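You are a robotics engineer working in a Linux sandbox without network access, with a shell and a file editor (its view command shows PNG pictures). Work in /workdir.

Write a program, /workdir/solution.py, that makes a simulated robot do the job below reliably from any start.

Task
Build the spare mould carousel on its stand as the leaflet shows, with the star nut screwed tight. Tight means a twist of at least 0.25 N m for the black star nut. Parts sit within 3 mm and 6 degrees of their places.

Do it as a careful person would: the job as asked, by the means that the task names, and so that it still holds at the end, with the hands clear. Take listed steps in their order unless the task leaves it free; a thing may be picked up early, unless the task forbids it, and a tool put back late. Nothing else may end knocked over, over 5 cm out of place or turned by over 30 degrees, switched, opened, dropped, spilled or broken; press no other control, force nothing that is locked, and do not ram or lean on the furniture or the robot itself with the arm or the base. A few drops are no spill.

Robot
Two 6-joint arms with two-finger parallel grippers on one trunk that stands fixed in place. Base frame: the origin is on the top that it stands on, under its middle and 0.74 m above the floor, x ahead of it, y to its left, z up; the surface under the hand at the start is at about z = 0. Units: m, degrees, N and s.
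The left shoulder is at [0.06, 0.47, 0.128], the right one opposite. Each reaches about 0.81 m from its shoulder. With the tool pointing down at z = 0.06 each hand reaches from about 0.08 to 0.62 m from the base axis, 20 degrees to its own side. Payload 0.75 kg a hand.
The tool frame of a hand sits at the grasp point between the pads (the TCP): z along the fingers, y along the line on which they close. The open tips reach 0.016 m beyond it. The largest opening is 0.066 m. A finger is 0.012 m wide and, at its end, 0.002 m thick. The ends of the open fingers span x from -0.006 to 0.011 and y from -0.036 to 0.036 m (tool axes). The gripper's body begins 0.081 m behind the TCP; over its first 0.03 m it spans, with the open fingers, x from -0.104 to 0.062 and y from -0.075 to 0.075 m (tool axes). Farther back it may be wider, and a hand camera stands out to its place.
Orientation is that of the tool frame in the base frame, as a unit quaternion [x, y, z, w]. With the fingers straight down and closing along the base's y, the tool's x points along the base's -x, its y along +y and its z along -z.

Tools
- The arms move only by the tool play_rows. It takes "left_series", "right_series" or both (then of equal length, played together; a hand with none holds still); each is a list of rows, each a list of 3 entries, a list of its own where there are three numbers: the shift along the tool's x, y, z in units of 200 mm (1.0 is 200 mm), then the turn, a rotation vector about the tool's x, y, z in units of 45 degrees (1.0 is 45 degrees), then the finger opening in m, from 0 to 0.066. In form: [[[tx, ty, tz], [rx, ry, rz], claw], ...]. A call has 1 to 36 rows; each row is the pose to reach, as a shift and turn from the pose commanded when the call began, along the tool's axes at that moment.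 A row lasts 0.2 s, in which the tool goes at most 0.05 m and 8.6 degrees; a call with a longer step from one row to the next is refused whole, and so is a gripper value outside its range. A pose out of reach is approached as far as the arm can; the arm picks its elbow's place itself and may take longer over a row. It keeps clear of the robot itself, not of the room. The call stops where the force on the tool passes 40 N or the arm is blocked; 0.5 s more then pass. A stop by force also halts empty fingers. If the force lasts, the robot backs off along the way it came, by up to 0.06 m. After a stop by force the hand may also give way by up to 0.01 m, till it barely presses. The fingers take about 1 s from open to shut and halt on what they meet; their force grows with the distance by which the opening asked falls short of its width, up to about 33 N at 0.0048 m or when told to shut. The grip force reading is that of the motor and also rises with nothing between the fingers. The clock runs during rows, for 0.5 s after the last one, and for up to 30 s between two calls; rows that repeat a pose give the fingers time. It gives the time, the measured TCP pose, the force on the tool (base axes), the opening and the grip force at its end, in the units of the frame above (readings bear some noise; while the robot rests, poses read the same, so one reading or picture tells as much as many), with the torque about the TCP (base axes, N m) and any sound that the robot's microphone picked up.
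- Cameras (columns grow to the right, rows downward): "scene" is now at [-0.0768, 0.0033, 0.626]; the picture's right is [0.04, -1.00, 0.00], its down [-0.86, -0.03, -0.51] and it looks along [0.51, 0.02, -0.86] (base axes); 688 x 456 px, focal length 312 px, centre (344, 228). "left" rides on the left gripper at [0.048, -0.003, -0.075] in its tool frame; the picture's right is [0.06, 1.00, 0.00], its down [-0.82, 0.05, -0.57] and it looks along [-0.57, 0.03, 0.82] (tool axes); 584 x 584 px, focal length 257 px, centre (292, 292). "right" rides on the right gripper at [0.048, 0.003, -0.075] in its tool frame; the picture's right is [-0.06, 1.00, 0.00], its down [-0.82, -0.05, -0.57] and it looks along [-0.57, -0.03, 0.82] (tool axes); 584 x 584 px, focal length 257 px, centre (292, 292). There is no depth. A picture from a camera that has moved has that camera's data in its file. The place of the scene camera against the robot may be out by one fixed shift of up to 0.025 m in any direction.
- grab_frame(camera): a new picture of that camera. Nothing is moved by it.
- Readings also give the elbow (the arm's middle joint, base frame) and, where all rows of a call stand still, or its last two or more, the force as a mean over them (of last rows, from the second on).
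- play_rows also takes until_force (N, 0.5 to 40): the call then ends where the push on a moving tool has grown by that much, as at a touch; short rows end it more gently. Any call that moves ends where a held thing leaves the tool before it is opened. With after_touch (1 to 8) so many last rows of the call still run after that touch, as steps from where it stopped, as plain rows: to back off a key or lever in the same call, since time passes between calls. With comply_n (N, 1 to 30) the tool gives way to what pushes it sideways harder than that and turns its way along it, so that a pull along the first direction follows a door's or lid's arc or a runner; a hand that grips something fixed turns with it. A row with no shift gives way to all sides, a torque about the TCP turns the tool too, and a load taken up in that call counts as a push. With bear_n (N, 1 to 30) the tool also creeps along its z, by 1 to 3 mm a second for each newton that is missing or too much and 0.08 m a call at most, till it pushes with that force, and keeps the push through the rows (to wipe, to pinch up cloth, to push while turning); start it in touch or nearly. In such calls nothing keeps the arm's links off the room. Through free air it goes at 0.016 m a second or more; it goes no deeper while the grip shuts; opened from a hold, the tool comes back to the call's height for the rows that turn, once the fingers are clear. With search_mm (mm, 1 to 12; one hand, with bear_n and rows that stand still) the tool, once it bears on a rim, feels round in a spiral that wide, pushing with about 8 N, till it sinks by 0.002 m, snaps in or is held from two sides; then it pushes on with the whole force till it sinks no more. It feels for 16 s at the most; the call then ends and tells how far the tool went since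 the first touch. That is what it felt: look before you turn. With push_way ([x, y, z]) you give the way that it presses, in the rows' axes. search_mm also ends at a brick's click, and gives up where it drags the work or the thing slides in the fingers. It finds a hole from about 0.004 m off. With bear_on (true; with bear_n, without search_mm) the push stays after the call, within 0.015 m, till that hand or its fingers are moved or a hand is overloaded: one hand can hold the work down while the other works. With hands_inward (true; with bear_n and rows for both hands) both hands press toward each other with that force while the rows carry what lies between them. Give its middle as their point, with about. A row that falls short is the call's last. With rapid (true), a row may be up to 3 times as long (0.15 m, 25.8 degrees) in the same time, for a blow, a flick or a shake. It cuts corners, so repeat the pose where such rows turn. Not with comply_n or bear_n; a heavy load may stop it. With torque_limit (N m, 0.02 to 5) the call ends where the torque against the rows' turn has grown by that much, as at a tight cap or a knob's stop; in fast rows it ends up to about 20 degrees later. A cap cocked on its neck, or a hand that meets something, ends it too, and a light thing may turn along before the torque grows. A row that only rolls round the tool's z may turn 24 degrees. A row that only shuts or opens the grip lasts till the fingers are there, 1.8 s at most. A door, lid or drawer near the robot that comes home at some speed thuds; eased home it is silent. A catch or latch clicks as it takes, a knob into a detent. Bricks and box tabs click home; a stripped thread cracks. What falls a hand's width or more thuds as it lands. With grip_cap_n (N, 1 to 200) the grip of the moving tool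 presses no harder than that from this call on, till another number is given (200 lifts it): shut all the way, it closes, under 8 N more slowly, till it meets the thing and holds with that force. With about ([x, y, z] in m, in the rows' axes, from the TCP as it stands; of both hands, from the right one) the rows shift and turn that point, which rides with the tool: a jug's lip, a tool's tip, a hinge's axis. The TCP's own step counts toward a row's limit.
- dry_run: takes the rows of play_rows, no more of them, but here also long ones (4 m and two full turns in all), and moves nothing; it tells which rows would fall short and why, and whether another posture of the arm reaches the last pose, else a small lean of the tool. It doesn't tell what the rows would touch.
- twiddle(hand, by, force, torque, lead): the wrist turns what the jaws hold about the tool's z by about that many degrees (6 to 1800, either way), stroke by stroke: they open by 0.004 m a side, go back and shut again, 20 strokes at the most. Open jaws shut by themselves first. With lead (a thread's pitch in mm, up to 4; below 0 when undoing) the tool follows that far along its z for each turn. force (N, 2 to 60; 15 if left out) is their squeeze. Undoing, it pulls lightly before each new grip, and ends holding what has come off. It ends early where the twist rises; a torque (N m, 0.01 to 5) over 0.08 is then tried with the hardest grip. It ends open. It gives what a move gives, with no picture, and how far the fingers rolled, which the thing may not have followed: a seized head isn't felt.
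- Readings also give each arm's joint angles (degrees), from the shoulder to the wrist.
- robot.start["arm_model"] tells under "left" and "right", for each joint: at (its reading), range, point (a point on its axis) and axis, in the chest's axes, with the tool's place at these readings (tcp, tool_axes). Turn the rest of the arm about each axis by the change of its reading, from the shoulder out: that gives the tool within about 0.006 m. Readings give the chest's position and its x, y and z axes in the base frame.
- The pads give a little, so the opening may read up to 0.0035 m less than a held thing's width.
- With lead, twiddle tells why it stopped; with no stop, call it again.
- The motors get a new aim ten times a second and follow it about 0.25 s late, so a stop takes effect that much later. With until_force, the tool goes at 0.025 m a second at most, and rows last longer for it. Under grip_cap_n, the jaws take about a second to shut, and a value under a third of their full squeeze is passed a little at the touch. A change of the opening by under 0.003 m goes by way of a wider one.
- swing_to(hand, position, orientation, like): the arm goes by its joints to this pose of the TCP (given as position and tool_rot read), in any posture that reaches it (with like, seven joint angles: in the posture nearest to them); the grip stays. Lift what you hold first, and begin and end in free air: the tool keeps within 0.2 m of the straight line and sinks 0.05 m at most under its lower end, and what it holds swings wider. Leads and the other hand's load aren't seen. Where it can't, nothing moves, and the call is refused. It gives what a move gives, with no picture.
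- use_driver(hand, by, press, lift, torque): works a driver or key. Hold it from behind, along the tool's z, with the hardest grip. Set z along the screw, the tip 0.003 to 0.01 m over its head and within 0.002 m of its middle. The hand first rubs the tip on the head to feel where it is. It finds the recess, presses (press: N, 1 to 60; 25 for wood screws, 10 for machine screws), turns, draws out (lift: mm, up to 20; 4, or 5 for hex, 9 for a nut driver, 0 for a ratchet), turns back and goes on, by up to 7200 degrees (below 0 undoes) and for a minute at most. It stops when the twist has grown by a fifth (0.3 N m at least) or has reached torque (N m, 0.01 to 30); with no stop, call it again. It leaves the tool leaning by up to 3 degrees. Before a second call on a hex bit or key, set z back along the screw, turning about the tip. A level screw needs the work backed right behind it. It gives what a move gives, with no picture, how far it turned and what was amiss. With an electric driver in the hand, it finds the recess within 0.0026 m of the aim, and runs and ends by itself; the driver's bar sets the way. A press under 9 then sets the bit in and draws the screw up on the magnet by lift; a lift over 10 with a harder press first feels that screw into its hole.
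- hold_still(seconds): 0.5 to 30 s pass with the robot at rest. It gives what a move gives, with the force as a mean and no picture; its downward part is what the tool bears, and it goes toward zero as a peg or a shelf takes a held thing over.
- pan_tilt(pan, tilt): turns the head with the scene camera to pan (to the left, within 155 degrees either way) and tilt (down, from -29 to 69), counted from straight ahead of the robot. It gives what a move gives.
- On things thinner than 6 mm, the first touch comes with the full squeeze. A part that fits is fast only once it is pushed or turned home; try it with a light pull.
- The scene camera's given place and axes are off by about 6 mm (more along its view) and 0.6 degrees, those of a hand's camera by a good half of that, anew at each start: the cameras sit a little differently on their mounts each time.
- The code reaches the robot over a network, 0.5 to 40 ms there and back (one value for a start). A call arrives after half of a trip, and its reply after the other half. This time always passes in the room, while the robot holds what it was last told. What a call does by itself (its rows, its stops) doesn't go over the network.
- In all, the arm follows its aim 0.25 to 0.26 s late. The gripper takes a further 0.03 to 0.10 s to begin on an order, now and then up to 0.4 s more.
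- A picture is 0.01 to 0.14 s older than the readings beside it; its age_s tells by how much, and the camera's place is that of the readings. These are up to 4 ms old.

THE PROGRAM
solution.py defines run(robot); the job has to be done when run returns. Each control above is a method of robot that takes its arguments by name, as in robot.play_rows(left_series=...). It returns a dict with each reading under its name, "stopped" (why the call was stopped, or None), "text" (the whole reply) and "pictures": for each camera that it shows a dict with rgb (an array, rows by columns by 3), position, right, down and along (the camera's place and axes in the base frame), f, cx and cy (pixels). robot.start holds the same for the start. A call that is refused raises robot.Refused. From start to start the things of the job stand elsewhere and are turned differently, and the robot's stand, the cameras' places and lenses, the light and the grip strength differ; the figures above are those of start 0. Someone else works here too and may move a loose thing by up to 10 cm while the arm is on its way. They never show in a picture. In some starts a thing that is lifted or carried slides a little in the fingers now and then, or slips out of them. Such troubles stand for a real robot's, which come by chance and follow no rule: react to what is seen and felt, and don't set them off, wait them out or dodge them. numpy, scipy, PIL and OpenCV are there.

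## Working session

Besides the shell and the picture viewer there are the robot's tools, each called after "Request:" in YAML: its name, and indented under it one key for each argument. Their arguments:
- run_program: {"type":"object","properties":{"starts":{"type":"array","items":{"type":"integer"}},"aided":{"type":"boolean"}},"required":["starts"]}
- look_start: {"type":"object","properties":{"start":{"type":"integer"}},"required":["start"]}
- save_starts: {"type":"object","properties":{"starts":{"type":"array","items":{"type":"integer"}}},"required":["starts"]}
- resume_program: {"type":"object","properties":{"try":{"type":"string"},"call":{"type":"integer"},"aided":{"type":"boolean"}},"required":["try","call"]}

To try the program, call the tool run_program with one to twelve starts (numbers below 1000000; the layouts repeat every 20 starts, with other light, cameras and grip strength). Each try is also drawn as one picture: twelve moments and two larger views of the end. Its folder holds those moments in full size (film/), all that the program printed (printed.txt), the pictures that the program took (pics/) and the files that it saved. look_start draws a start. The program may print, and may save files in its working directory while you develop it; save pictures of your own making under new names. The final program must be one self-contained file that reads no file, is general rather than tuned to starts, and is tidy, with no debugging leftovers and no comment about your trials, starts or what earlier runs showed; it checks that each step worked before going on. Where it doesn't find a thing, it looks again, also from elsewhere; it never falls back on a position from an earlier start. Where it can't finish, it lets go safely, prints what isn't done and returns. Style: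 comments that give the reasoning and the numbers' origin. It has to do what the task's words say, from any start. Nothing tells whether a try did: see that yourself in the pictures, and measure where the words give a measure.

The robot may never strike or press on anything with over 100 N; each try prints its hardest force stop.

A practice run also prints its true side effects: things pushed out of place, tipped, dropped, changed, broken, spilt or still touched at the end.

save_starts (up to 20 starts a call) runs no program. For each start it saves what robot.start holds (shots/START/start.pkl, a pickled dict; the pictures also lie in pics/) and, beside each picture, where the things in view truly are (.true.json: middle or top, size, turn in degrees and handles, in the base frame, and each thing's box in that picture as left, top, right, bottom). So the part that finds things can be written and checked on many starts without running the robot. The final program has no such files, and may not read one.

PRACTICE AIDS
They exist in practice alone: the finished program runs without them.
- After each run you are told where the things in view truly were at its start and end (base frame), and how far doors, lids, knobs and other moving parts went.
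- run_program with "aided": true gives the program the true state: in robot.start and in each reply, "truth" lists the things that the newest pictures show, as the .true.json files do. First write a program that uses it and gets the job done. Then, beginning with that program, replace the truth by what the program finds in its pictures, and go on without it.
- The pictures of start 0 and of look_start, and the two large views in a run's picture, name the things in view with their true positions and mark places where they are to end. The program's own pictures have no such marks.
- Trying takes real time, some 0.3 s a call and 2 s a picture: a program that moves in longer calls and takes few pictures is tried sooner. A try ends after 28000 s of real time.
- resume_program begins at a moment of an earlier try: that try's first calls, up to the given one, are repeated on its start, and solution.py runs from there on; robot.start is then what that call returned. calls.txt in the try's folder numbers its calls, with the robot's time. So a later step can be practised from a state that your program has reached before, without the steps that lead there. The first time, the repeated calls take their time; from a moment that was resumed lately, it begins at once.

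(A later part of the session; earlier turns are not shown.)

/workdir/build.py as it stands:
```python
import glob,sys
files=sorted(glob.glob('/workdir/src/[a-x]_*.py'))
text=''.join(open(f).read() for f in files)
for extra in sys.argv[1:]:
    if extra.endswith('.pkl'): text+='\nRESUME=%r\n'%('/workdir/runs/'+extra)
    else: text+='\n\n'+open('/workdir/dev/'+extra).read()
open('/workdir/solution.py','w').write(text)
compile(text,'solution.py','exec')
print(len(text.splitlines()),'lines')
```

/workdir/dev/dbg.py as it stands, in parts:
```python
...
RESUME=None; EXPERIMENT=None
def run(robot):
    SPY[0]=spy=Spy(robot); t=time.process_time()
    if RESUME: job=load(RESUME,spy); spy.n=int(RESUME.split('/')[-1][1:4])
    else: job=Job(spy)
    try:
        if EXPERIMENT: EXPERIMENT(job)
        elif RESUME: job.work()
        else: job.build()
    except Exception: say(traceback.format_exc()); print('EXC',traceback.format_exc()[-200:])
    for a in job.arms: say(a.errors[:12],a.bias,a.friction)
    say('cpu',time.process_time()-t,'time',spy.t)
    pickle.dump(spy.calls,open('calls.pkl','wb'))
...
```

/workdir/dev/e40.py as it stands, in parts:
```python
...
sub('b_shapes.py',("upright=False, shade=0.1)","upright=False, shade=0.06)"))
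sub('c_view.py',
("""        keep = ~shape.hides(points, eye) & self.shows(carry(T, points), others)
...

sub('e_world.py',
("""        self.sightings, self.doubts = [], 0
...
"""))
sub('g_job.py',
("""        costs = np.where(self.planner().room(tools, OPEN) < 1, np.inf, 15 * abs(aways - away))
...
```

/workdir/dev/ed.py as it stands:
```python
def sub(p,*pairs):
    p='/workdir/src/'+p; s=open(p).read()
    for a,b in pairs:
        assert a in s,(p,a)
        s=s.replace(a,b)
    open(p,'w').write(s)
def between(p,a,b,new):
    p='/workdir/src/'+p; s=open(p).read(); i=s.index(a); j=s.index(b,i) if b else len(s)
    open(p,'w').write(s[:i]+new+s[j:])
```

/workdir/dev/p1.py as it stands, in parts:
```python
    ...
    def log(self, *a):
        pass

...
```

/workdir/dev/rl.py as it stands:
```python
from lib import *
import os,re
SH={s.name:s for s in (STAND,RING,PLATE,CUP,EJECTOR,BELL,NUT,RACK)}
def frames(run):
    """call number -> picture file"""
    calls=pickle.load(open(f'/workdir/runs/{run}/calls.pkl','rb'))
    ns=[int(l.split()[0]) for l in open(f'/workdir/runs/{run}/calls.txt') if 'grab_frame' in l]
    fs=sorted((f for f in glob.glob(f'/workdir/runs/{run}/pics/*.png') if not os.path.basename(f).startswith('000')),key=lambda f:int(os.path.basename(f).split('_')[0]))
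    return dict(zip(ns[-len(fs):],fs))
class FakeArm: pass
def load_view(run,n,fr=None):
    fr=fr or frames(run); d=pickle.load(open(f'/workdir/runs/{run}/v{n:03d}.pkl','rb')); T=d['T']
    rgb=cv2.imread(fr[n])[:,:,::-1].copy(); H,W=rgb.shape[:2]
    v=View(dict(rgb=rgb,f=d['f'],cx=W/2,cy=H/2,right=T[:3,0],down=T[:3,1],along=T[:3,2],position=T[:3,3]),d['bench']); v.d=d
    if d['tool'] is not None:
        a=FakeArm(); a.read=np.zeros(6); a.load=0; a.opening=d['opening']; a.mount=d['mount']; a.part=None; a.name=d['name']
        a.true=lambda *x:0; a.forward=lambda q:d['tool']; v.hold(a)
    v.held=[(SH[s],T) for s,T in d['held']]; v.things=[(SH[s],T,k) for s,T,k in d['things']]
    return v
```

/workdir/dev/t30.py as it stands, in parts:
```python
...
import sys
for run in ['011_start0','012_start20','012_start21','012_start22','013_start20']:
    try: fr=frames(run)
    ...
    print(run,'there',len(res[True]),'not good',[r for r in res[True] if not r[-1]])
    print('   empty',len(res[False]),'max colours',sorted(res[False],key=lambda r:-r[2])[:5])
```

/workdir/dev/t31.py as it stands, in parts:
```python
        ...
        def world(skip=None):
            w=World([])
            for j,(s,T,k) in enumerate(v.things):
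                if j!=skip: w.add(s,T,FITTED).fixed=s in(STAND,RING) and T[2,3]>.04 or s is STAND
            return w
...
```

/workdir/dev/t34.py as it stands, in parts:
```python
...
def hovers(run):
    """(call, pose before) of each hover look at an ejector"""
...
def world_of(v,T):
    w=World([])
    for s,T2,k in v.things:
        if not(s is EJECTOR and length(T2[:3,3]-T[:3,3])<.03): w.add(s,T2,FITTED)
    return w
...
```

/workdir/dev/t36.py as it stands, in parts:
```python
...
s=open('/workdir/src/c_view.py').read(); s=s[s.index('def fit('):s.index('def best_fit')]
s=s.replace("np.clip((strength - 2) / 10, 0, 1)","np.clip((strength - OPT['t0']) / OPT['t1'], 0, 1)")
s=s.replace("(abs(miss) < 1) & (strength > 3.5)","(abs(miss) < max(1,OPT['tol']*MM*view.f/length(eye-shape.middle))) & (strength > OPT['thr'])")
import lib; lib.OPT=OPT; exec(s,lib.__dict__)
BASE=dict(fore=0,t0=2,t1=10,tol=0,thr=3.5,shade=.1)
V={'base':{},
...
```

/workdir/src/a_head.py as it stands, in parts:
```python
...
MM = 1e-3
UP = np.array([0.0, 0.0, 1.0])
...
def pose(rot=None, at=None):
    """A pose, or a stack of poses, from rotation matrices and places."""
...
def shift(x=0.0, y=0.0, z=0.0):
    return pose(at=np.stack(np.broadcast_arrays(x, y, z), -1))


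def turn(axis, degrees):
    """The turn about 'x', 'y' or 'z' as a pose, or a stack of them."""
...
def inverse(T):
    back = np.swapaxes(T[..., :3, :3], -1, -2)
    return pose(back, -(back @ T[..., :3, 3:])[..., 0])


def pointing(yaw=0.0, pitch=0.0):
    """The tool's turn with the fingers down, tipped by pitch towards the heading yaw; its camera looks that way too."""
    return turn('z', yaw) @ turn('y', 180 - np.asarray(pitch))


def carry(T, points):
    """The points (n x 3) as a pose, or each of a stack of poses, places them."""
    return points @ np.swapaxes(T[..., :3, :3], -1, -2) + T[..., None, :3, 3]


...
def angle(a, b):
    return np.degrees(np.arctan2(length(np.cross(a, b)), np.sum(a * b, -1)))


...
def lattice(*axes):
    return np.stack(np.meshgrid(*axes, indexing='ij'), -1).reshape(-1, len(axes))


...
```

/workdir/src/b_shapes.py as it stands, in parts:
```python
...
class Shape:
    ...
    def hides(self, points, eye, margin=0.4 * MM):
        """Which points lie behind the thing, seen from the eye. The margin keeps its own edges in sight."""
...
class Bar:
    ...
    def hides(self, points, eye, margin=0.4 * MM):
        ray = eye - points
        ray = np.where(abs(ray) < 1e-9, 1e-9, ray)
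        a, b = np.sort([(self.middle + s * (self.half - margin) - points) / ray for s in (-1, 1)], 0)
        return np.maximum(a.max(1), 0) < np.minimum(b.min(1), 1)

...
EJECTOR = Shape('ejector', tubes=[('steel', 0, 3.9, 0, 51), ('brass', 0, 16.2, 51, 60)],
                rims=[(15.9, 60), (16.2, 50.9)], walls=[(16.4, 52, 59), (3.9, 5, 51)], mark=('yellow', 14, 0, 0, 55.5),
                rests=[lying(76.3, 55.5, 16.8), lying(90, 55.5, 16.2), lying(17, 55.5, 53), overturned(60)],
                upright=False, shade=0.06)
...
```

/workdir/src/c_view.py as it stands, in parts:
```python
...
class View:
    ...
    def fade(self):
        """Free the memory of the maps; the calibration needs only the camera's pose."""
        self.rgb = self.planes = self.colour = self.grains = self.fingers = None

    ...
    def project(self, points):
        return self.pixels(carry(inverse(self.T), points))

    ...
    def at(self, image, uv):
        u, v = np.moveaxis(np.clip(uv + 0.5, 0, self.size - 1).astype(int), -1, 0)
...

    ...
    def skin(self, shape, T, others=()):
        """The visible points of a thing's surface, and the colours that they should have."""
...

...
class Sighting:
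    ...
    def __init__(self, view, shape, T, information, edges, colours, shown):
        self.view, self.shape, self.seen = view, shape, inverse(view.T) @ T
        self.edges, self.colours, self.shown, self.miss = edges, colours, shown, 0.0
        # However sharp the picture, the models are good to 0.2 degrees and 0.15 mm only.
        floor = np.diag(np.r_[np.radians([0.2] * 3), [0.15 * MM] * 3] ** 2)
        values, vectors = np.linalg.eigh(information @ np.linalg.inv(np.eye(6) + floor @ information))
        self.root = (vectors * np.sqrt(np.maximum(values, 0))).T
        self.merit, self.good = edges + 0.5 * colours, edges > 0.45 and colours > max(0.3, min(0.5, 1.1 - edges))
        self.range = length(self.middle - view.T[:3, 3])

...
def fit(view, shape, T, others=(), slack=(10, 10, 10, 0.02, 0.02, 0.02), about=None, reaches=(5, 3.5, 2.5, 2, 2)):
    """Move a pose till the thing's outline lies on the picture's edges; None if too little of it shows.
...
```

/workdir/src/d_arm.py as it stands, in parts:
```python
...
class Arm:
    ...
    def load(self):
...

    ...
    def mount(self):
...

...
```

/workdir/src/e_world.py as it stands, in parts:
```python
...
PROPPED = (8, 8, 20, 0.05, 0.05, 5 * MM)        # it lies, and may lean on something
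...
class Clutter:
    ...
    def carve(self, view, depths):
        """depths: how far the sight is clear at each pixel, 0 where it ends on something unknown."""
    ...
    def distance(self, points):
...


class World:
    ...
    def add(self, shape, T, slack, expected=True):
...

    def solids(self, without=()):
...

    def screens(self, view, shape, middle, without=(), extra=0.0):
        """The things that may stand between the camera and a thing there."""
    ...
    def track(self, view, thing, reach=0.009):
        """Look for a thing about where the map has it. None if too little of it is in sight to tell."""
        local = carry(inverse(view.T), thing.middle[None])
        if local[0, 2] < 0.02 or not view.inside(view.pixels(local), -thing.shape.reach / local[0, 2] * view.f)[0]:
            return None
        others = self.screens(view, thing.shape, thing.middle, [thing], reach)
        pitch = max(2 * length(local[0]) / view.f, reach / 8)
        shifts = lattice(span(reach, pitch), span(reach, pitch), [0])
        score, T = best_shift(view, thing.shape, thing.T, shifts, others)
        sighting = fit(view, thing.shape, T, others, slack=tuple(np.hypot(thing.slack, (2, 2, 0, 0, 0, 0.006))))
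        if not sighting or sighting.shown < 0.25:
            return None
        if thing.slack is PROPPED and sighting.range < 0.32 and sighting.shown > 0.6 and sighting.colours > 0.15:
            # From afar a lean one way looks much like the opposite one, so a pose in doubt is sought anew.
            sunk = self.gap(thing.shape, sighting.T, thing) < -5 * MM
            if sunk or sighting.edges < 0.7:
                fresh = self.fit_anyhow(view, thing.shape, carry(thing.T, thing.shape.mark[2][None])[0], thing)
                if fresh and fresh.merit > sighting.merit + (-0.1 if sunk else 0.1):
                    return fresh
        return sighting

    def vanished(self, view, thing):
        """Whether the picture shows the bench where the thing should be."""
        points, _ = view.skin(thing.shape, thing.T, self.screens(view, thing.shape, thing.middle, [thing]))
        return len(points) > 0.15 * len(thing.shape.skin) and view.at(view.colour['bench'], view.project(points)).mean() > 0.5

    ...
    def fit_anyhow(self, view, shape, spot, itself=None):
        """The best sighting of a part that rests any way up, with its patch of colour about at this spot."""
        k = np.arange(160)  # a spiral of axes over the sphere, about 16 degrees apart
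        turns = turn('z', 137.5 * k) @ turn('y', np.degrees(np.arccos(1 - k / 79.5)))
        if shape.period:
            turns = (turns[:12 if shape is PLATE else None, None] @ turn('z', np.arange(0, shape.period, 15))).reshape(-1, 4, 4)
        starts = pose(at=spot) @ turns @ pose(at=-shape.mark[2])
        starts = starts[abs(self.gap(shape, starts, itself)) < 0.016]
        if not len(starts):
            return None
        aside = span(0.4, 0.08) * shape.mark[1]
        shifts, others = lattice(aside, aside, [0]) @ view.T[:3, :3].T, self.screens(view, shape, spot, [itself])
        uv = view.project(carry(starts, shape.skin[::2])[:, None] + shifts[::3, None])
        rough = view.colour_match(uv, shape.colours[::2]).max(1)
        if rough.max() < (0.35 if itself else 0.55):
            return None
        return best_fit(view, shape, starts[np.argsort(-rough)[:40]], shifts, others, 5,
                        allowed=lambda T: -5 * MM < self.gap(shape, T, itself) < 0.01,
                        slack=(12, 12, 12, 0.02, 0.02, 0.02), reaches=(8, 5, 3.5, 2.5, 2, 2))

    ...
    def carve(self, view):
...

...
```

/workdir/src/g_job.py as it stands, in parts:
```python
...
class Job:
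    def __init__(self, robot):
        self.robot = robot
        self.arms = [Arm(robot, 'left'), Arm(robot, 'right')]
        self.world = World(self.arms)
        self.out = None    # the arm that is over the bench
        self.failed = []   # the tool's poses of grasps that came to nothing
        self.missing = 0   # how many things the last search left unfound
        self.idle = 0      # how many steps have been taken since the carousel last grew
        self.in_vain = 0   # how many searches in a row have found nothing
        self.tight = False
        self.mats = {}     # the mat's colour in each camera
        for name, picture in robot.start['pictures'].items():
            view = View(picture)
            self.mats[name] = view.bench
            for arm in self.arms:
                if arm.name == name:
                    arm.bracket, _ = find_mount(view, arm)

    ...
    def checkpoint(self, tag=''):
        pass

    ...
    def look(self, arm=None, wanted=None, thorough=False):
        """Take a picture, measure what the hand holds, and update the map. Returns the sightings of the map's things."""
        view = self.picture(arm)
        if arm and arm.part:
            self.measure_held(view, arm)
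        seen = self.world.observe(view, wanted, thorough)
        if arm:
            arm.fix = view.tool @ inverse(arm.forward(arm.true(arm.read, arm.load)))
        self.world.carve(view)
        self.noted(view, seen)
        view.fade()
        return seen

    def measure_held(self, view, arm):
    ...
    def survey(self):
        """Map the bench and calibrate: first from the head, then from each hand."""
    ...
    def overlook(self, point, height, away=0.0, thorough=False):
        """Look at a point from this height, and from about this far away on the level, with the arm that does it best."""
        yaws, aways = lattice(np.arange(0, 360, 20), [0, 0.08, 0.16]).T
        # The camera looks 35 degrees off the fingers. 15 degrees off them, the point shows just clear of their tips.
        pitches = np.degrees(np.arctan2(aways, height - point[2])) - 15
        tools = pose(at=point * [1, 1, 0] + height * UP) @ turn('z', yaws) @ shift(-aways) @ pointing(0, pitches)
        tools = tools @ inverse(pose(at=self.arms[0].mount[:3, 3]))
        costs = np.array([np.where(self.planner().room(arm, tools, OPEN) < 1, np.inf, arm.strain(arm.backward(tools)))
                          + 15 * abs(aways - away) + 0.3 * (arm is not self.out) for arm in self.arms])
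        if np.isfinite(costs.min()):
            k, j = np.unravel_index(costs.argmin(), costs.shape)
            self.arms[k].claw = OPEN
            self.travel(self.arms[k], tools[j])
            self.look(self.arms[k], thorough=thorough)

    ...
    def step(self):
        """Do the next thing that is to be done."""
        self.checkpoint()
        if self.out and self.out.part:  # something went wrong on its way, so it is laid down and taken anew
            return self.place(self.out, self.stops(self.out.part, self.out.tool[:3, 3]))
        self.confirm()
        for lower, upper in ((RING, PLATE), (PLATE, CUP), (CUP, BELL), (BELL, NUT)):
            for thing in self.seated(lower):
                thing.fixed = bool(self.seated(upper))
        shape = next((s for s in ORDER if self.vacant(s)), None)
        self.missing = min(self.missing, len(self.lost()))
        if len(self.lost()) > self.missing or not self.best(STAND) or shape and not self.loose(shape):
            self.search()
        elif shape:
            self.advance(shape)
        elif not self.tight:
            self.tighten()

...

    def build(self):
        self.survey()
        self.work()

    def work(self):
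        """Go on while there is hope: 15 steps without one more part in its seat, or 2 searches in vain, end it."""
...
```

View /workdir/view/a.png

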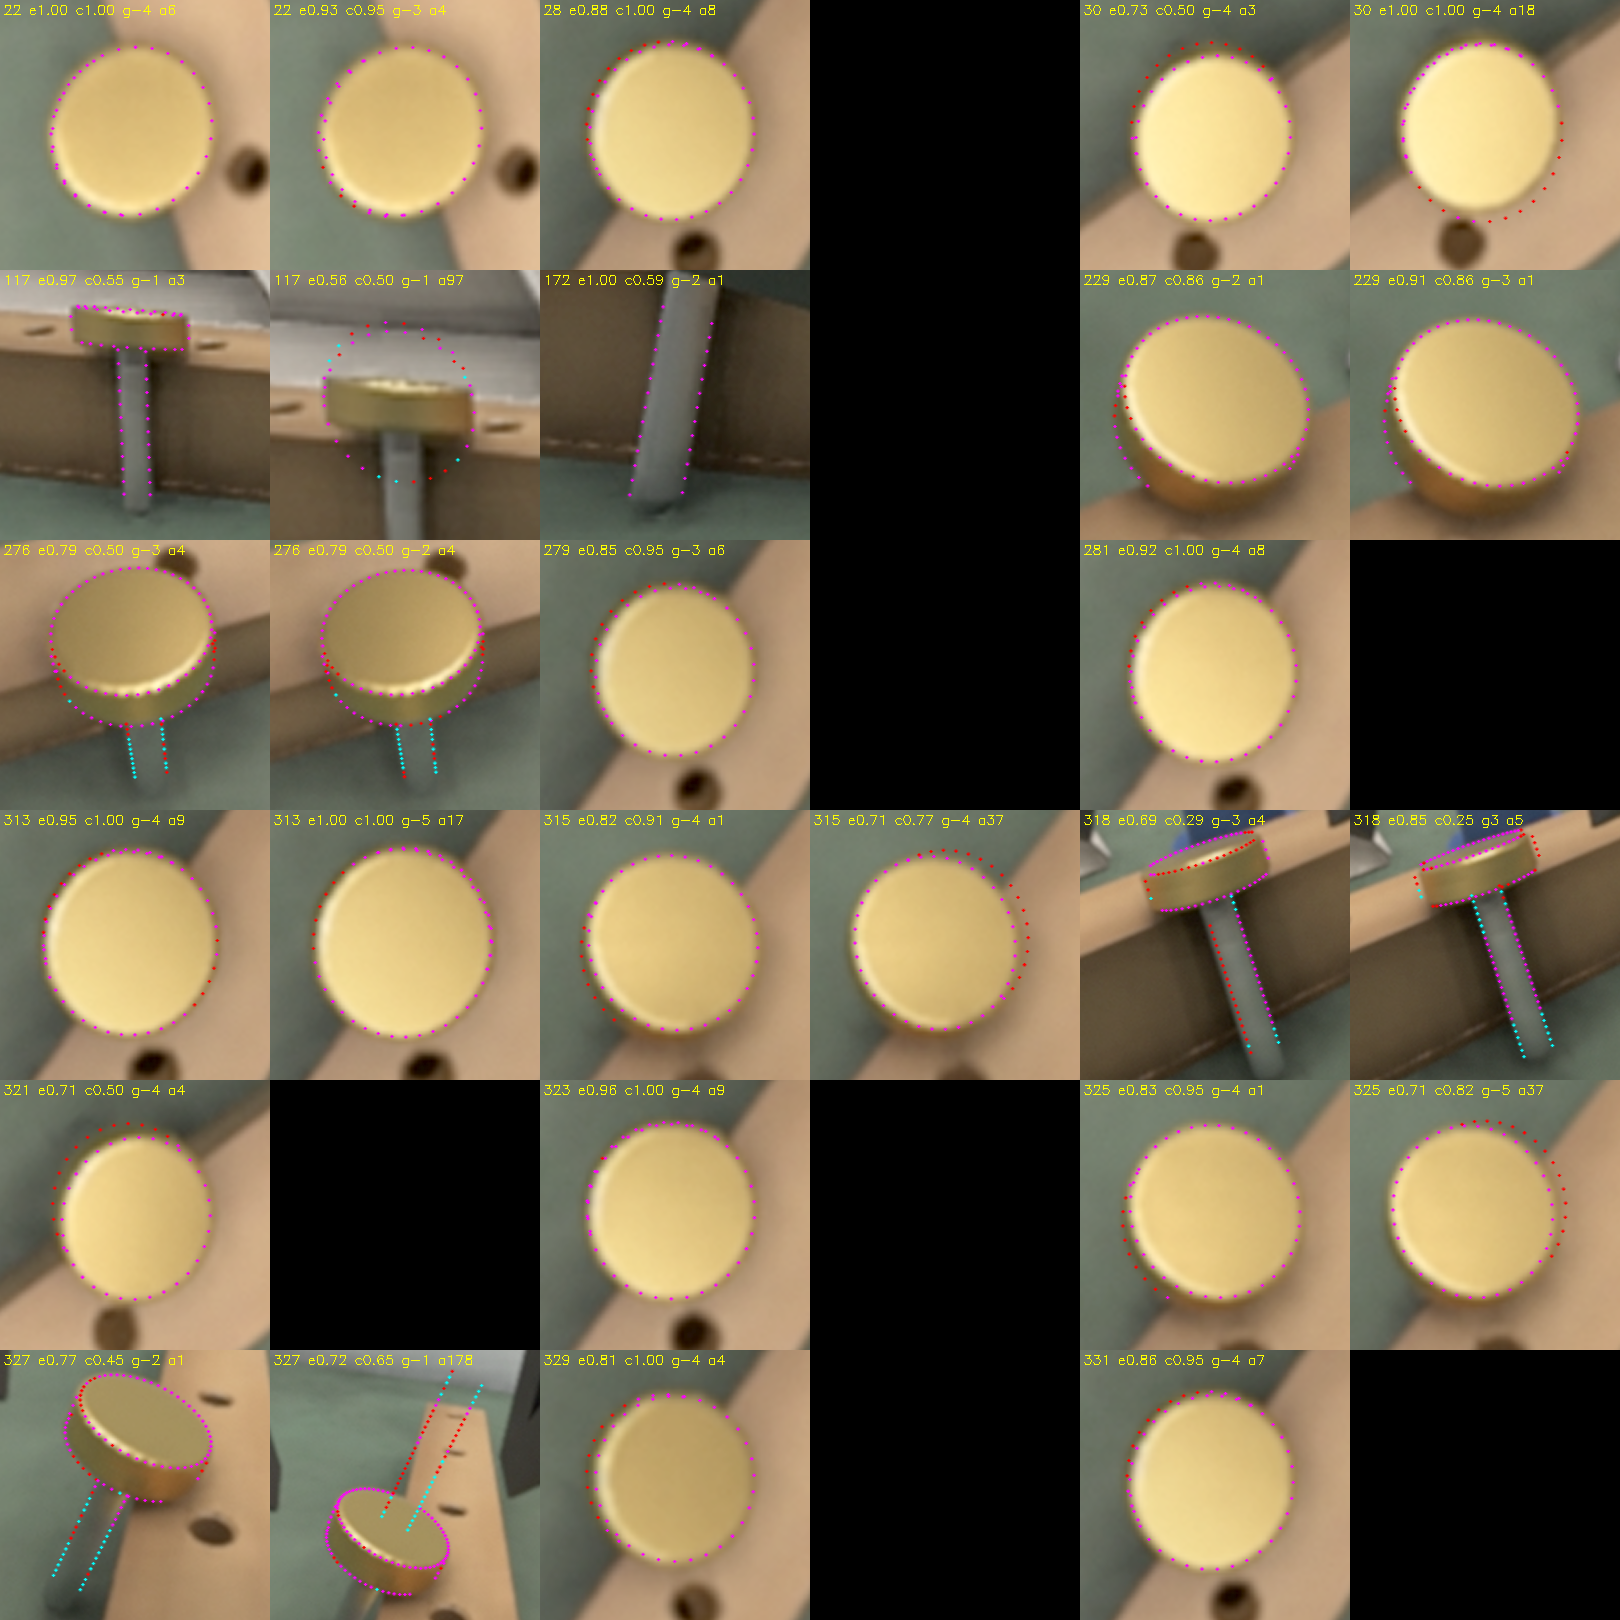

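```bash
cd /workdir/dev; cat > t39.py <<'E'
from t34 import *
def logs(v):
    l=np.log(cv2.GaussianBlur(v.rgb.astype(np.float32),(0,0),.7)+4)-v.bench
    return np.dstack([l[...,1],l[...,0]-l[...,1],l[...,2]-l[...,1]])
for run in ['016_start51','016_start43','016_start47','016_start54']:
    fr=frames(run)
    H=hovers(run)
    if run.endswith('51'):
        T0=[T for s,T,k in pickle.load(open(f'/workdir/runs/{run}/v229.pkl','rb'))['things'] if s=='ejector' and .9<T[2,2]<.99][0]
        H=[(n,T0 if n in(318,327,333,339) else T) for n,T in H]+[(117,T0)]
    for n,T in H:
        v=load_view(run,n,fr); w=world_of(v,T); t=w.add(EJECTOR,T,(8,8,20,.05,.05,.005001)); s=w.track(v,t)
        if not s: continue
        p,c=v.skin(EJECTOR,s.T,w.screens(v,EJECTOR,t.middle,[t])); L=logs(v)
        st=lattice([0],[0],np.linspace(.005,.04,12)); st=st[~EJECTOR.hides(st+0,(inverse(s.T)@v.T)[:3,3],4*MM)]
        if (c=='steel').sum()>3: print(run[-2:],n,'e%.2f'%s.edges,'steel %.2f'%v.at(v.colour['steel'],v.project(p[c=='steel'])).mean(),'brass %.2f'%v.at(v.colour['brass'],v.project(p[c=='brass'])).mean(),'stem',np.median(v.at(L,v.project(p[c=='steel'])),0),'head',np.median(v.at(L,v.project(p[c=='brass'])),0))
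E
python3 t39.py
```

```text
51 208 e0.90 steel 1.00 brass 0.95 stem [0.05 0.14 0.11] head [-0.33  0.23 -0.49]
51 231 e0.87 steel 0.73 brass 0.95 stem [-0.09  0.14  0.1 ] head [-0.49  0.16 -0.3 ]
51 253 e0.83 steel 0.96 brass 0.92 stem [-0.03  0.11  0.13] head [-0.13  0.27 -0.38]
51 276 e0.79 steel 0.00 brass 1.00 stem [-0.47  0.03  0.04] head [ 0.08  0.35 -0.42]
51 284 e0.78 steel 0.89 brass 0.95 stem [-0.09  0.11  0.1 ] head [-0.58  0.23 -0.36]
51 297 e0.89 steel 0.92 brass 1.00 stem [-0.19  0.12  0.13] head [-0.59  0.22 -0.49]
51 318 e0.69 steel 0.17 brass 0.41 stem [-0.25  0.09  0.04] head [ 0.06  0.28 -0.18]
51 327 e0.77 steel 0.00 brass 0.90 stem [-0.39  0.06  0.02] head [ 0.23  0.31 -0.37]
51 333 e0.81 steel 0.00 brass 1.00 stem [-0.62  0.06 -0.03] head [ 0.12  0.35 -0.42]
51 339 e0.77 steel 0.00 brass 1.00 stem [-0.45  0.02  0.03] head [ 0.41  0.34 -0.41]
51 361 e0.85 steel 0.94 brass 1.00 stem [-0.36  0.08  0.12] head [-0.29  0.29 -0.43]
51 117 e0.97 steel 0.33 brass 0.77 stem [-0.26  0.17  0.02] head [ 0.41  0.28 -0.18]
43 177 e0.84 steel 0.96 brass 1.00 stem [-0.13  0.09  0.09] head [-0.45  0.23 -0.45]
43 196 e0.91 steel 0.90 brass 1.00 stem [0.02 0.12 0.11] head [-0.44  0.24 -0.49]
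43 216 e0.87 steel 0.92 brass 1.00 stem [0.   0.17 0.1 ] head [-0.22  0.27 -0.39]
43 237 e0.95 steel 0.85 brass 0.94 stem [-0.13  0.13  0.1 ] head [-0.72  0.25 -0.38]
43 266 e0.90 steel 0.85 brass 0.91 stem [-0.29  0.15  0.09] head [-0.68  0.22 -0.54]
43 281 e0.94 steel 0.81 brass 0.93 stem [-0.24  0.13  0.11] head [-0.68  0.27 -0.44]
43 295 e0.93 steel 0.92 brass 1.00 stem [-0.09  0.1   0.11] head [-0.5   0.19 -0.49]
47 27 e0.83 steel 1.00 brass 0.92 stem [-0.    0.18  0.16] head [-0.2   0.33 -0.38]
47 181 e0.93 steel 1.00 brass 0.95 stem [-0.01  0.11  0.11] head [-0.36  0.24 -0.43]
47 197 e0.91 steel 0.91 brass 0.95 stem [0.03 0.11 0.13] head [-0.44  0.21 -0.44]
47 214 e0.80 steel 0.90 brass 1.00 stem [-0.24  0.1   0.09] head [-0.5   0.16 -0.32]
47 234 e0.79 steel 0.90 brass 1.00 stem [-0.29  0.1   0.13] head [-0.36  0.28 -0.39]
47 255 e0.90 steel 0.89 brass 1.00 stem [0.05 0.07 0.1 ] head [-0.21  0.29 -0.49]
47 264 e0.86 steel 0.69 brass 0.89 stem [-0.1  0.1  0.1] head [-0.56  0.19 -0.32]
47 275 e0.88 steel 0.50 brass 0.95 stem [0.2  0.12 0.03] head [-0.04  0.32 -0.48]
54 44 e0.90 steel 1.00 brass 1.00 stem [-0.11  0.14  0.13] head [-0.54  0.21 -0.33]
54 59 e0.93 steel 1.00 brass 0.91 stem [0.18 0.15 0.14] head [-0.26  0.34 -0.43]
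54 210 e0.91 steel 0.85 brass 0.95 stem [-0.12  0.16  0.11] head [-0.69  0.24 -0.51]
54 229 e0.92 steel 0.85 brass 0.95 stem [-0.12  0.11  0.1 ] head [-0.48  0.25 -0.47]
54 249 e0.94 steel 0.88 brass 1.00 stem [-0.18  0.11  0.07] head [-0.48  0.21 -0.49]
54 270 e0.94 steel 0.90 brass 1.00 stem [-0.13  0.12  0.12] head [-0.44  0.23 -0.52]
54 288 e0.93 steel 0.93 brass 1.00 stem [-0.07  0.11  0.14] head [-0.4   0.2  -0.47]
```

```bash
cd /workdir/dev; cat > e41.py <<'E'
from ed import *
between('e_world.py',"        if thing.slack is PROPPED and sighting.range < 0.32","    def vanished(",'''        if thing.slack is PROPPED and sighting.edges < 0.7 and sighting.range < 0.32 and sighting.shown > 0.6:
            # Seen end on, a lean one way looks much like the opposite one. So a pose in doubt is sought anew, and
            # the more the new one differs, the better it has to fit.
            fresh = self.fit_anyhow(view, thing.shape, carry(thing.T, thing.shape.mark[2][None])[0], thing)
            if fresh and fresh.merit > sighting.merit + 0.1 + angle(fresh.T[:3, 2], thing.T[:3, 2]) / 400:
                return fresh
        return sighting

''')
sub('e_world.py',("-5 * MM < self.gap","-6 * MM < self.gap"))
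sub('c_view.py',("edges > 0.45 and colours > max(0.3, min(0.5, 1.1 - edges))","edges > 0.45 and colours > 0.3 and edges + colours > 1"))
sub('g_job.py',("""        tools = pose(at=point * [1, 1, 0] + height * UP) @ turn('z', yaws) @ shift(-aways) @ pointing(0, pitches)
        tools = tools @ inverse(pose(at=self.arms[0].mount[:3, 3]))
""","""        eyes = pose(at=point * [1, 1, 0] + height * UP) @ turn('z', yaws) @ shift(-aways)
        tools = eyes @ pointing(0, pitches) @ pose(at=-self.arms[0].mount[:3, 3])
        hidden = sum(shape.hides(carry(inverse(T), eyes[:, :3, 3]), carry(inverse(T), point[None])[0])
                     for shape, T in self.world.solids() if shape.distance(carry(inverse(T), point[None]))[0] > 0)
"""),
("+ 15 * abs(aways - away) + 0.3","+ 15 * abs(aways - away) + hidden + 0.3"))
E
python3 e41.py; sed -i "s/for run in \['011_start0','012_start20','012_start21','012_start22','013_start20'\]/for run in ['012_start21','016_start43','016_start47','016_start51','016_start54']/" t30.py; sed -i "s/'max colours',sorted(res\[False\],key=lambda r:-r\[2\])/'worst',sorted(res[False],key=lambda r:-r[2]-r[1]-r[4])/" t30.py; python3 t30.py
```

```text
012_start21 there 43 not good []
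   empty 4 worst [(325, np.float64(0.82), 0.0, 0.26, False), (213, np.float64(0.77), 0.0, 0.26, False), (356, np.float64(0.73), 0.0, 0.28, False), (144, np.float64(0.53), 0.0, 0.39, False)]
016_start43 there 32 not good []
   empty 11 worst [(101, np.float64(0.82), 0.0, 0.39, False), (272, np.float64(0.76), 0.0, 0.32, False), (143, np.float64(0.73), 0.0, 0.41, False), (304, np.float64(0.71), 0.0, 0.31, False), (205, np.float64(0.58), 0.0, 0.31, False)]
016_start47 there 32 not good []
   empty 6 worst [(179, np.float64(0.81), 0.0, 0.29, False), (152, np.float64(0.74), 0.0, 0.3, False), (232, np.float64(0.59), 0.0, 0.49, False), (289, np.float64(0.43), 0.0, 0.59, np.False_), (106, np.float64(0.05), 0.06, 0.53, np.False_)]
016_start51 there 31 not good []
   empty 7 worst [(251, np.float64(0.67), 0.0, 0.44, False), (169, np.float64(0.66), 0.0, 0.42, False), (251, np.float64(0.42), 0.0, 0.6, np.False_), (159, np.float64(0.38), 0.0, 0.44, np.False_), (151, np.float64(0.26), 0.0, 0.29, np.False_)]
016_start54 there 30 not good []
   empty 7 worst [(277, np.float64(0.68), 0.0, 0.31, False), (256, np.float64(0.64), 0.0, 0.31, False), (235, np.float64(0.56), 0.0, 0.32, False), (134, np.float64(0.53), 0.0, 0.41, False), (216, np.float64(0.44), 0.0, 0.31, np.False_)]
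```

```bash
cd /workdir/dev; python3 - <<'E'
from ed import *
sub('g_job.py',("""        self.tight = False
        self.mats""","""        self.surveyed = self.tight = False
        self.mats"""),
("""            self.world.carve(view)
            view.fade()

    def overlook""","""            self.world.carve(view)
            view.fade()
        self.surveyed = True

    def overlook"""),
("""        self.checkpoint()
""","""        if not self.surveyed:
            return self.survey()
        self.checkpoint()
"""),
("""    def build(self):
        self.survey()
        self.work()

    def work(self):""","""    def build(self):"""))
s=open('dbg.py').read().replace("        elif RESUME: job.work()\n","")
open('dbg.py','w').write(s)
E
cd ..; python3 build.py dbg.py
```

```text
2079 lines
```

Request:
run_program:
  starts: [61,62,66,68]
  aided: true

```text
start 61: the program ran to its end; ended at 693 s after 265 calls; force stops 0; side effects: none; picture: runs/017_start61/film.png
truly, at the start (base frame, m): brass thrust ring middle [0.588, 0.39, 0.005], turned 96.0 degrees; index plate middle [0.18, 0.209, 0.019], turned 112.0 degrees; nylon cup mould middle [0.462, -0.157, 0.024], turned -124.0 degrees; brass ejector middle [0.317, -0.026, 0.016], turned -2.0 degrees; nylon cup mould middle [0.492, -0.38, 0.024], turned 151.0 degrees; brass ejector middle [0.167, -0.29, 0.011], turned -163.0 degrees; nylon cup mould middle [0.102, 0.02, 0.024], turned -14.0 degrees; brass ejector middle [0.253, -0.099, 0.011], turned -165.0 degrees; nylon cup mould middle [0.143, -0.143, 0.024], turned -160.0 degrees; brass ejector middle [0.296, -0.37, 0.011], turned 10.0 degrees; nylon cup mould middle [0.273, -0.214, 0.024], turned -156.0 degrees; brass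 ejector middle [0.38, -0.034, 0.011], turned 28.0 degrees; blue clamp bell middle [0.556, -0.27, 0.025], turned -24.0 degrees; black star nut middle [0.426, 0.155, 0.01], turned 28.0 degrees; carousel leaflet middle [0.622, 0.054, 0.133], turned -90.0 degrees
truly, at the end (base frame, m): index plate middle [0.32, 0.05, 0.079], turned 126.0 degrees; nylon cup mould middle [0.267, 0.012, 0.084], turned -159.0 degrees; brass ejector middle [0.267, 0.011, 0.057], turned 98.0 degrees; nylon cup mould middle [0.341, 0.113, 0.084], turned -85.0 degrees; brass ejector middle [0.267, 0.09, 0.057], turned 145.0 degrees; nylon cup mould middle [0.267, 0.089, 0.084], turned 18.0 degrees; brass ejector middle [0.387, 0.05, 0.057], turned 143.0 degrees; nylon cup mould middle [0.341, -0.012, 0.084], turned -132.0 degrees; brass ejector middle [0.302, -0.374, 0.011], turned 7.0 degrees; nylon cup mould middle [0.387, 0.05, 0.084], turned 176.0 degrees; brass ejector middle [0.427, -0.113, 0.03], turned 46.0 degrees; blue clamp bell middle [0.556, -0.27, 0.025], turned -24.0 degrees; black star nut middle [0.426, 0.155, 0.01], turned 28.0 degrees; guide pillar middle [0.42, 0.455, 0.066], turned -90.0 degrees; guide pillar middle [0.42, 0.505, 0.066], turned -90.0 degrees; brass guide bush middle [0.337, 0.47, 0.013], turned -90.0 degrees
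Trying again: the ejector has slipped out of the fingers.
Trying again: there is no room at the ejector.
Trying again: the ejector cannot be set as it is held.
Trying again: the ejector cannot be set as it is held.
Trying again: the ejector cannot be set as it is held.
Trying again: the ejector cannot be set as it is held.
Trying again: the ejector cannot be set as it is held.
Trying again: the ejector cannot be set as it is held.
Trying again: the ejector cannot be set as it is held.
Trying again: the ejector cannot be set as it is held.
Trying again: the ejector cannot be set as it is held.
Trying again: the ejector cannot be set as it is held.
Trying again: the ejector cannot be set as it is held.
Trying again: the ejector cannot be set as it is held.
Trying again: the ejector cannot be set as it is held.
Trying again: the ejector cannot be set as it is held.
Trying again: the ejector cannot be set as it is held.
Not done: 2 x ejector not set; 1 x clamp bell not set; 1 x star nut not set; the star nut is not tight.

start 62: the program ran to its end; ended at 979 s after 405 calls; force stops 0; side effects: none; picture: runs/017_start62/film.png
truly, at the start (base frame, m): brass thrust ring middle [0.599, 0.329, 0.005], turned 153.0 degrees; index plate middle [0.266, 0.283, 0.019], turned 72.0 degrees; nylon cup mould middle [0.437, -0.079, 0.024], turned 53.0 degrees; brass ejector middle [0.126, -0.318, 0.011], turned 153.0 degrees; nylon cup mould middle [0.077, -0.138, 0.024], turned -2.0 degrees; brass ejector middle [0.363, -0.344, 0.011], turned -7.0 degrees; nylon cup mould middle [0.125, -0.012, 0.024], turned -71.0 degrees; brass ejector middle [0.391, -0.181, 0.011], turned 153.0 degrees; nylon cup mould middle [0.435, 0.043, 0.024], turned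 -118.0 degrees; brass ejector middle [0.54, -0.321, 0.011], turned -91.0 degrees; nylon cup mould middle [0.221, 0.098, 0.024], turned -95.0 degrees; brass ejector middle [0.595, -0.256, 0.011], turned 58.0 degrees; blue clamp bell middle [0.236, -0.109, 0.025], turned 6.0 degrees; black star nut middle [0.434, 0.183, 0.01], turned -86.0 degrees; carousel leaflet middle [0.614, 0.05, 0.133], turned -90.0 degrees; guide pillar middle [0.42, 0.455, 0.066], turned -90.0 degrees
truly, at the end (base frame, m): index plate middle [0.32, 0.05, 0.078], turned 54.0 degrees; nylon cup mould middle [0.268, 0.011, 0.084], turned 50.0 degrees; brass ejector middle [0.34, 0.114, 0.057], turned 118.0 degrees; nylon cup mould middle [0.341, -0.012, 0.083], turned 9.0 degrees; brass ejector middle [0.387, 0.05, 0.057], turned 98.0 degrees; nylon cup mould middle [0.267, 0.089, 0.084], turned -38.0 degrees; brass ejector middle [0.341, -0.012, 0.057], turned -149.0 degrees; nylon cup mould middle [0.386, 0.05, 0.084], turned -47.0 degrees; brass ejector middle [0.267, 0.011, 0.057], turned -153.0 degrees; nylon cup mould middle [0.34, 0.113, 0.084], turned -128.0 degrees; brass ejector middle [0.266, 0.09, 0.057], turned 154.0 degrees; blue clamp bell middle [0.32, 0.05, 0.098], turned -61.0 degrees; black star nut middle [0.32, 0.05, 0.133], turned 109.0 degrees; guide pillar middle [0.42, 0.455, 0.066], turned -90.0 degrees; guide pillar middle [0.42, 0.505, 0.066], turned -90.0 degrees; brass guide bush middle [0.337, 0.47, 0.013], turned -90.0 degrees
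The carousel is built and its nut is tight.

start 66: the program ran to its end; ended at 1244 s after 433 calls; force stops 0; side effects: none; picture: runs/017_start66/film.png
truly, at the start (base frame, m): brass thrust ring middle [0.445, 0.092, 0.005], turned 28.0 degrees; index plate middle [0.139, 0.266, 0.019], turned 137.0 degrees; nylon cup mould middle [0.146, 0.042, 0.024], turned -103.0 degrees; brass ejector middle [0.286, -0.027, 0.011], turned 76.0 degrees; nylon cup mould middle [0.154, -0.068, 0.024], turned 19.0 degrees; brass ejector middle [0.578, -0.299, 0.011], turned 161.0 degrees; nylon cup mould middle [0.271, -0.118, 0.024], turned -57.0 degrees; brass ejector middle [0.082, -0.161, 0.011], turned -84.0 degrees; nylon cup mould middle [0.313, -0.219, 0.024], turned -76.0 degrees; brass ejector middle [0.375, -0.36, 0.011], turned -142.0 degrees; nylon cup mould middle [0.405, -0.041, 0.024], turned 12.0 degrees; brass ejector middle [0.513, -0.345, 0.011], turned -5.0 degrees; blue clamp bell middle [0.449, -0.211, 0.025], turned -20.0 degrees; black star nut middle [0.562, 0.375, 0.01], turned 36.0 degrees; guide pillar middle [0.42, 0.455, 0.066], turned -90.0 degrees; guide pillar middle [0.42, 0.505, 0.066], turned -90.0 degrees
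truly, at the end (base frame, m): index plate middle [0.32, 0.05, 0.079], turned 127.0 degrees; nylon cup mould middle [0.267, 0.088, 0.084], turned -80.0 degrees; brass ejector middle [0.267, 0.089, 0.057], turned 132.0 degrees; nylon cup mould middle [0.341, -0.012, 0.084], turned 50.0 degrees; brass ejector middle [0.341, -0.012, 0.057], turned 101.0 degrees; nylon cup mould middle [0.267, 0.011, 0.084], turned -72.0 degrees; brass ejector middle [0.386, 0.051, 0.057], turned 143.0 degrees; nylon cup mould middle [0.339, 0.114, 0.084], turned -160.0 degrees; brass ejector middle [0.375, -0.36, 0.011], turned -142.0 degrees; nylon cup mould middle [0.386, 0.051, 0.084], turned -21.0 degrees; brass ejector middle [0.339, 0.114, 0.057], turned 151.0 degrees; blue clamp bell middle [0.449, -0.211, 0.025], turned -20.0 degrees; black star nut middle [0.562, 0.375, 0.01], turned 36.0 degrees; guide pillar middle [0.42, 0.455, 0.066], turned -90.0 degrees; guide pillar middle [0.42, 0.505, 0.066], turned -90.0 degrees; brass guide bush middle [0.337, 0.47, 0.013], turned -90.0 degrees
Trying again: the ejector has slipped out of the fingers.
Trying again: there is no way to take the ejector.
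Trying again: there is no way to take the ejector.
Trying again: there is no room at the ejector.
Trying again: there is no room at the ejector.
Trying again: there is no room at the ejector.
Trying again: there is no way to take the ejector.
Trying again: there is no way to take the ejector.
Trying again: there is no way to take the ejector.
Trying again: there is no way to take the ejector.
Trying again: there is no way to take the ejector.
Trying again: there is no way to take the ejector.
Trying again: there is no way to take the ejector.
Trying again: there is no way to take the ejector.
Trying again: there is no way to take the ejector.
Trying again: there is no way to take the ejector.
Trying again: there is no way to take the ejector.
Trying again: there is no way to take the ejector.
Trying again: there is no way to take the ejector.
Trying again: there is no way to take the ejector.
Trying again: there is no way to take the ejector.
Not done: 1 x ejector not set; 1 x clamp bell not set; 1 x star nut not set; the star nut is not tight.

start 68: the program ran to its end; ended at 1132 s after 394 calls; force stops 0; side effects: none; picture: runs/017_start68/film.png
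truly, at the start (base frame, m): brass thrust ring middle [0.524, 0.333, 0.005], turned 148.0 degrees; index plate middle [0.218, 0.209, 0.019], turned -41.0 degrees; nylon cup mould middle [0.155, -0.007, 0.024], turned -109.0 degrees; brass ejector middle [0.223, -0.225, 0.011], turned -86.0 degrees; nylon cup mould middle [0.192, -0.124, 0.024], turned -132.0 degrees; brass ejector middle [0.574, -0.375, 0.011], turned 97.0 degrees; nylon cup mould middle [0.567, -0.268, 0.024], turned 52.0 degrees; brass ejector middle [0.395, -0.345, 0.011], turned -68.0 degrees; nylon cup mould middle [0.313, -0.113, 0.024], turned -5.0 degrees; brass ejector middle [0.038, -0.174, 0.011], turned 176.0 degrees; nylon cup mould middle [0.209, -0.414, 0.024], turned -66.0 degrees; brass ejector middle [0.282, -0.008, 0.011], turned -108.0 degrees; blue clamp bell middle [0.42, -0.103, 0.025], turned -71.0 degrees; black star nut middle [0.415, 0.098, 0.01], turned -152.0 degrees; carousel leaflet middle [0.61, 0.053, 0.133], turned -91.0 degrees
truly, at the end (base frame, m): index plate middle [0.32, 0.05, 0.079], turned -18.0 degrees; nylon cup mould middle [0.267, 0.089, 0.084], turned -95.0 degrees; brass ejector middle [0.387, 0.05, 0.057], turned 144.0 degrees; nylon cup mould middle [0.341, -0.012, 0.084], turned -114.0 degrees; brass ejector middle [0.472, -0.266, 0.03], turned 119.0 degrees; nylon cup mould middle [0.267, 0.011, 0.084], turned 93.0 degrees; brass ejector middle [0.395, -0.345, 0.011], turned -68.0 degrees; nylon cup mould middle [0.34, 0.113, 0.084], turned -76.0 degrees; brass ejector middle [0.267, 0.011, 0.057], turned 37.0 degrees; nylon cup mould middle [0.386, 0.05, 0.084], turned 137.0 degrees; brass ejector middle [0.268, 0.089, 0.057], turned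 69.0 degrees; blue clamp bell middle [0.42, -0.103, 0.025], turned -71.0 degrees; black star nut middle [0.417, 0.319, 0.01], turned -31.0 degrees; guide pillar middle [0.42, 0.455, 0.066], turned -90.0 degrees; guide pillar middle [0.42, 0.505, 0.066], turned -90.0 degrees; brass guide bush middle [0.337, 0.47, 0.013], turned -90.0 degrees
Trying again: there is no room at the ejector.
Trying again: the ejector is not where it was.
Trying again: the ejector has slipped out of the fingers.
Trying again: the ejector has slipped out of the fingers.
Trying again: there is no way to take the ejector.
Trying again: there is no room at the ejector.
Trying again: there is no way to take the ejector.
Trying again: there is no way to take the ejector.
Trying again: there is no way to take the ejector.
Trying again: there is no way to take the ejector.
Trying again: there is no way to take the ejector.
Trying again: there is no way to take the ejector.
Trying again: there is no way to take the ejector.
Trying again: there is no way to take the ejector.
Trying again: there is no way to take the ejector.
Trying again: there is no way to take the ejector.
Trying again: there is no way to take the ejector.
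Trying again: there is no way to take the ejector.
Trying again: there is no way to take the ejector.
Trying again: there is no way to take the ejector.
Trying again: there is no way to take the ejector.
Not done: 2 x ejector not set; 1 x clamp bell not set; 1 x star nut not set; the star nut is not tight.
```

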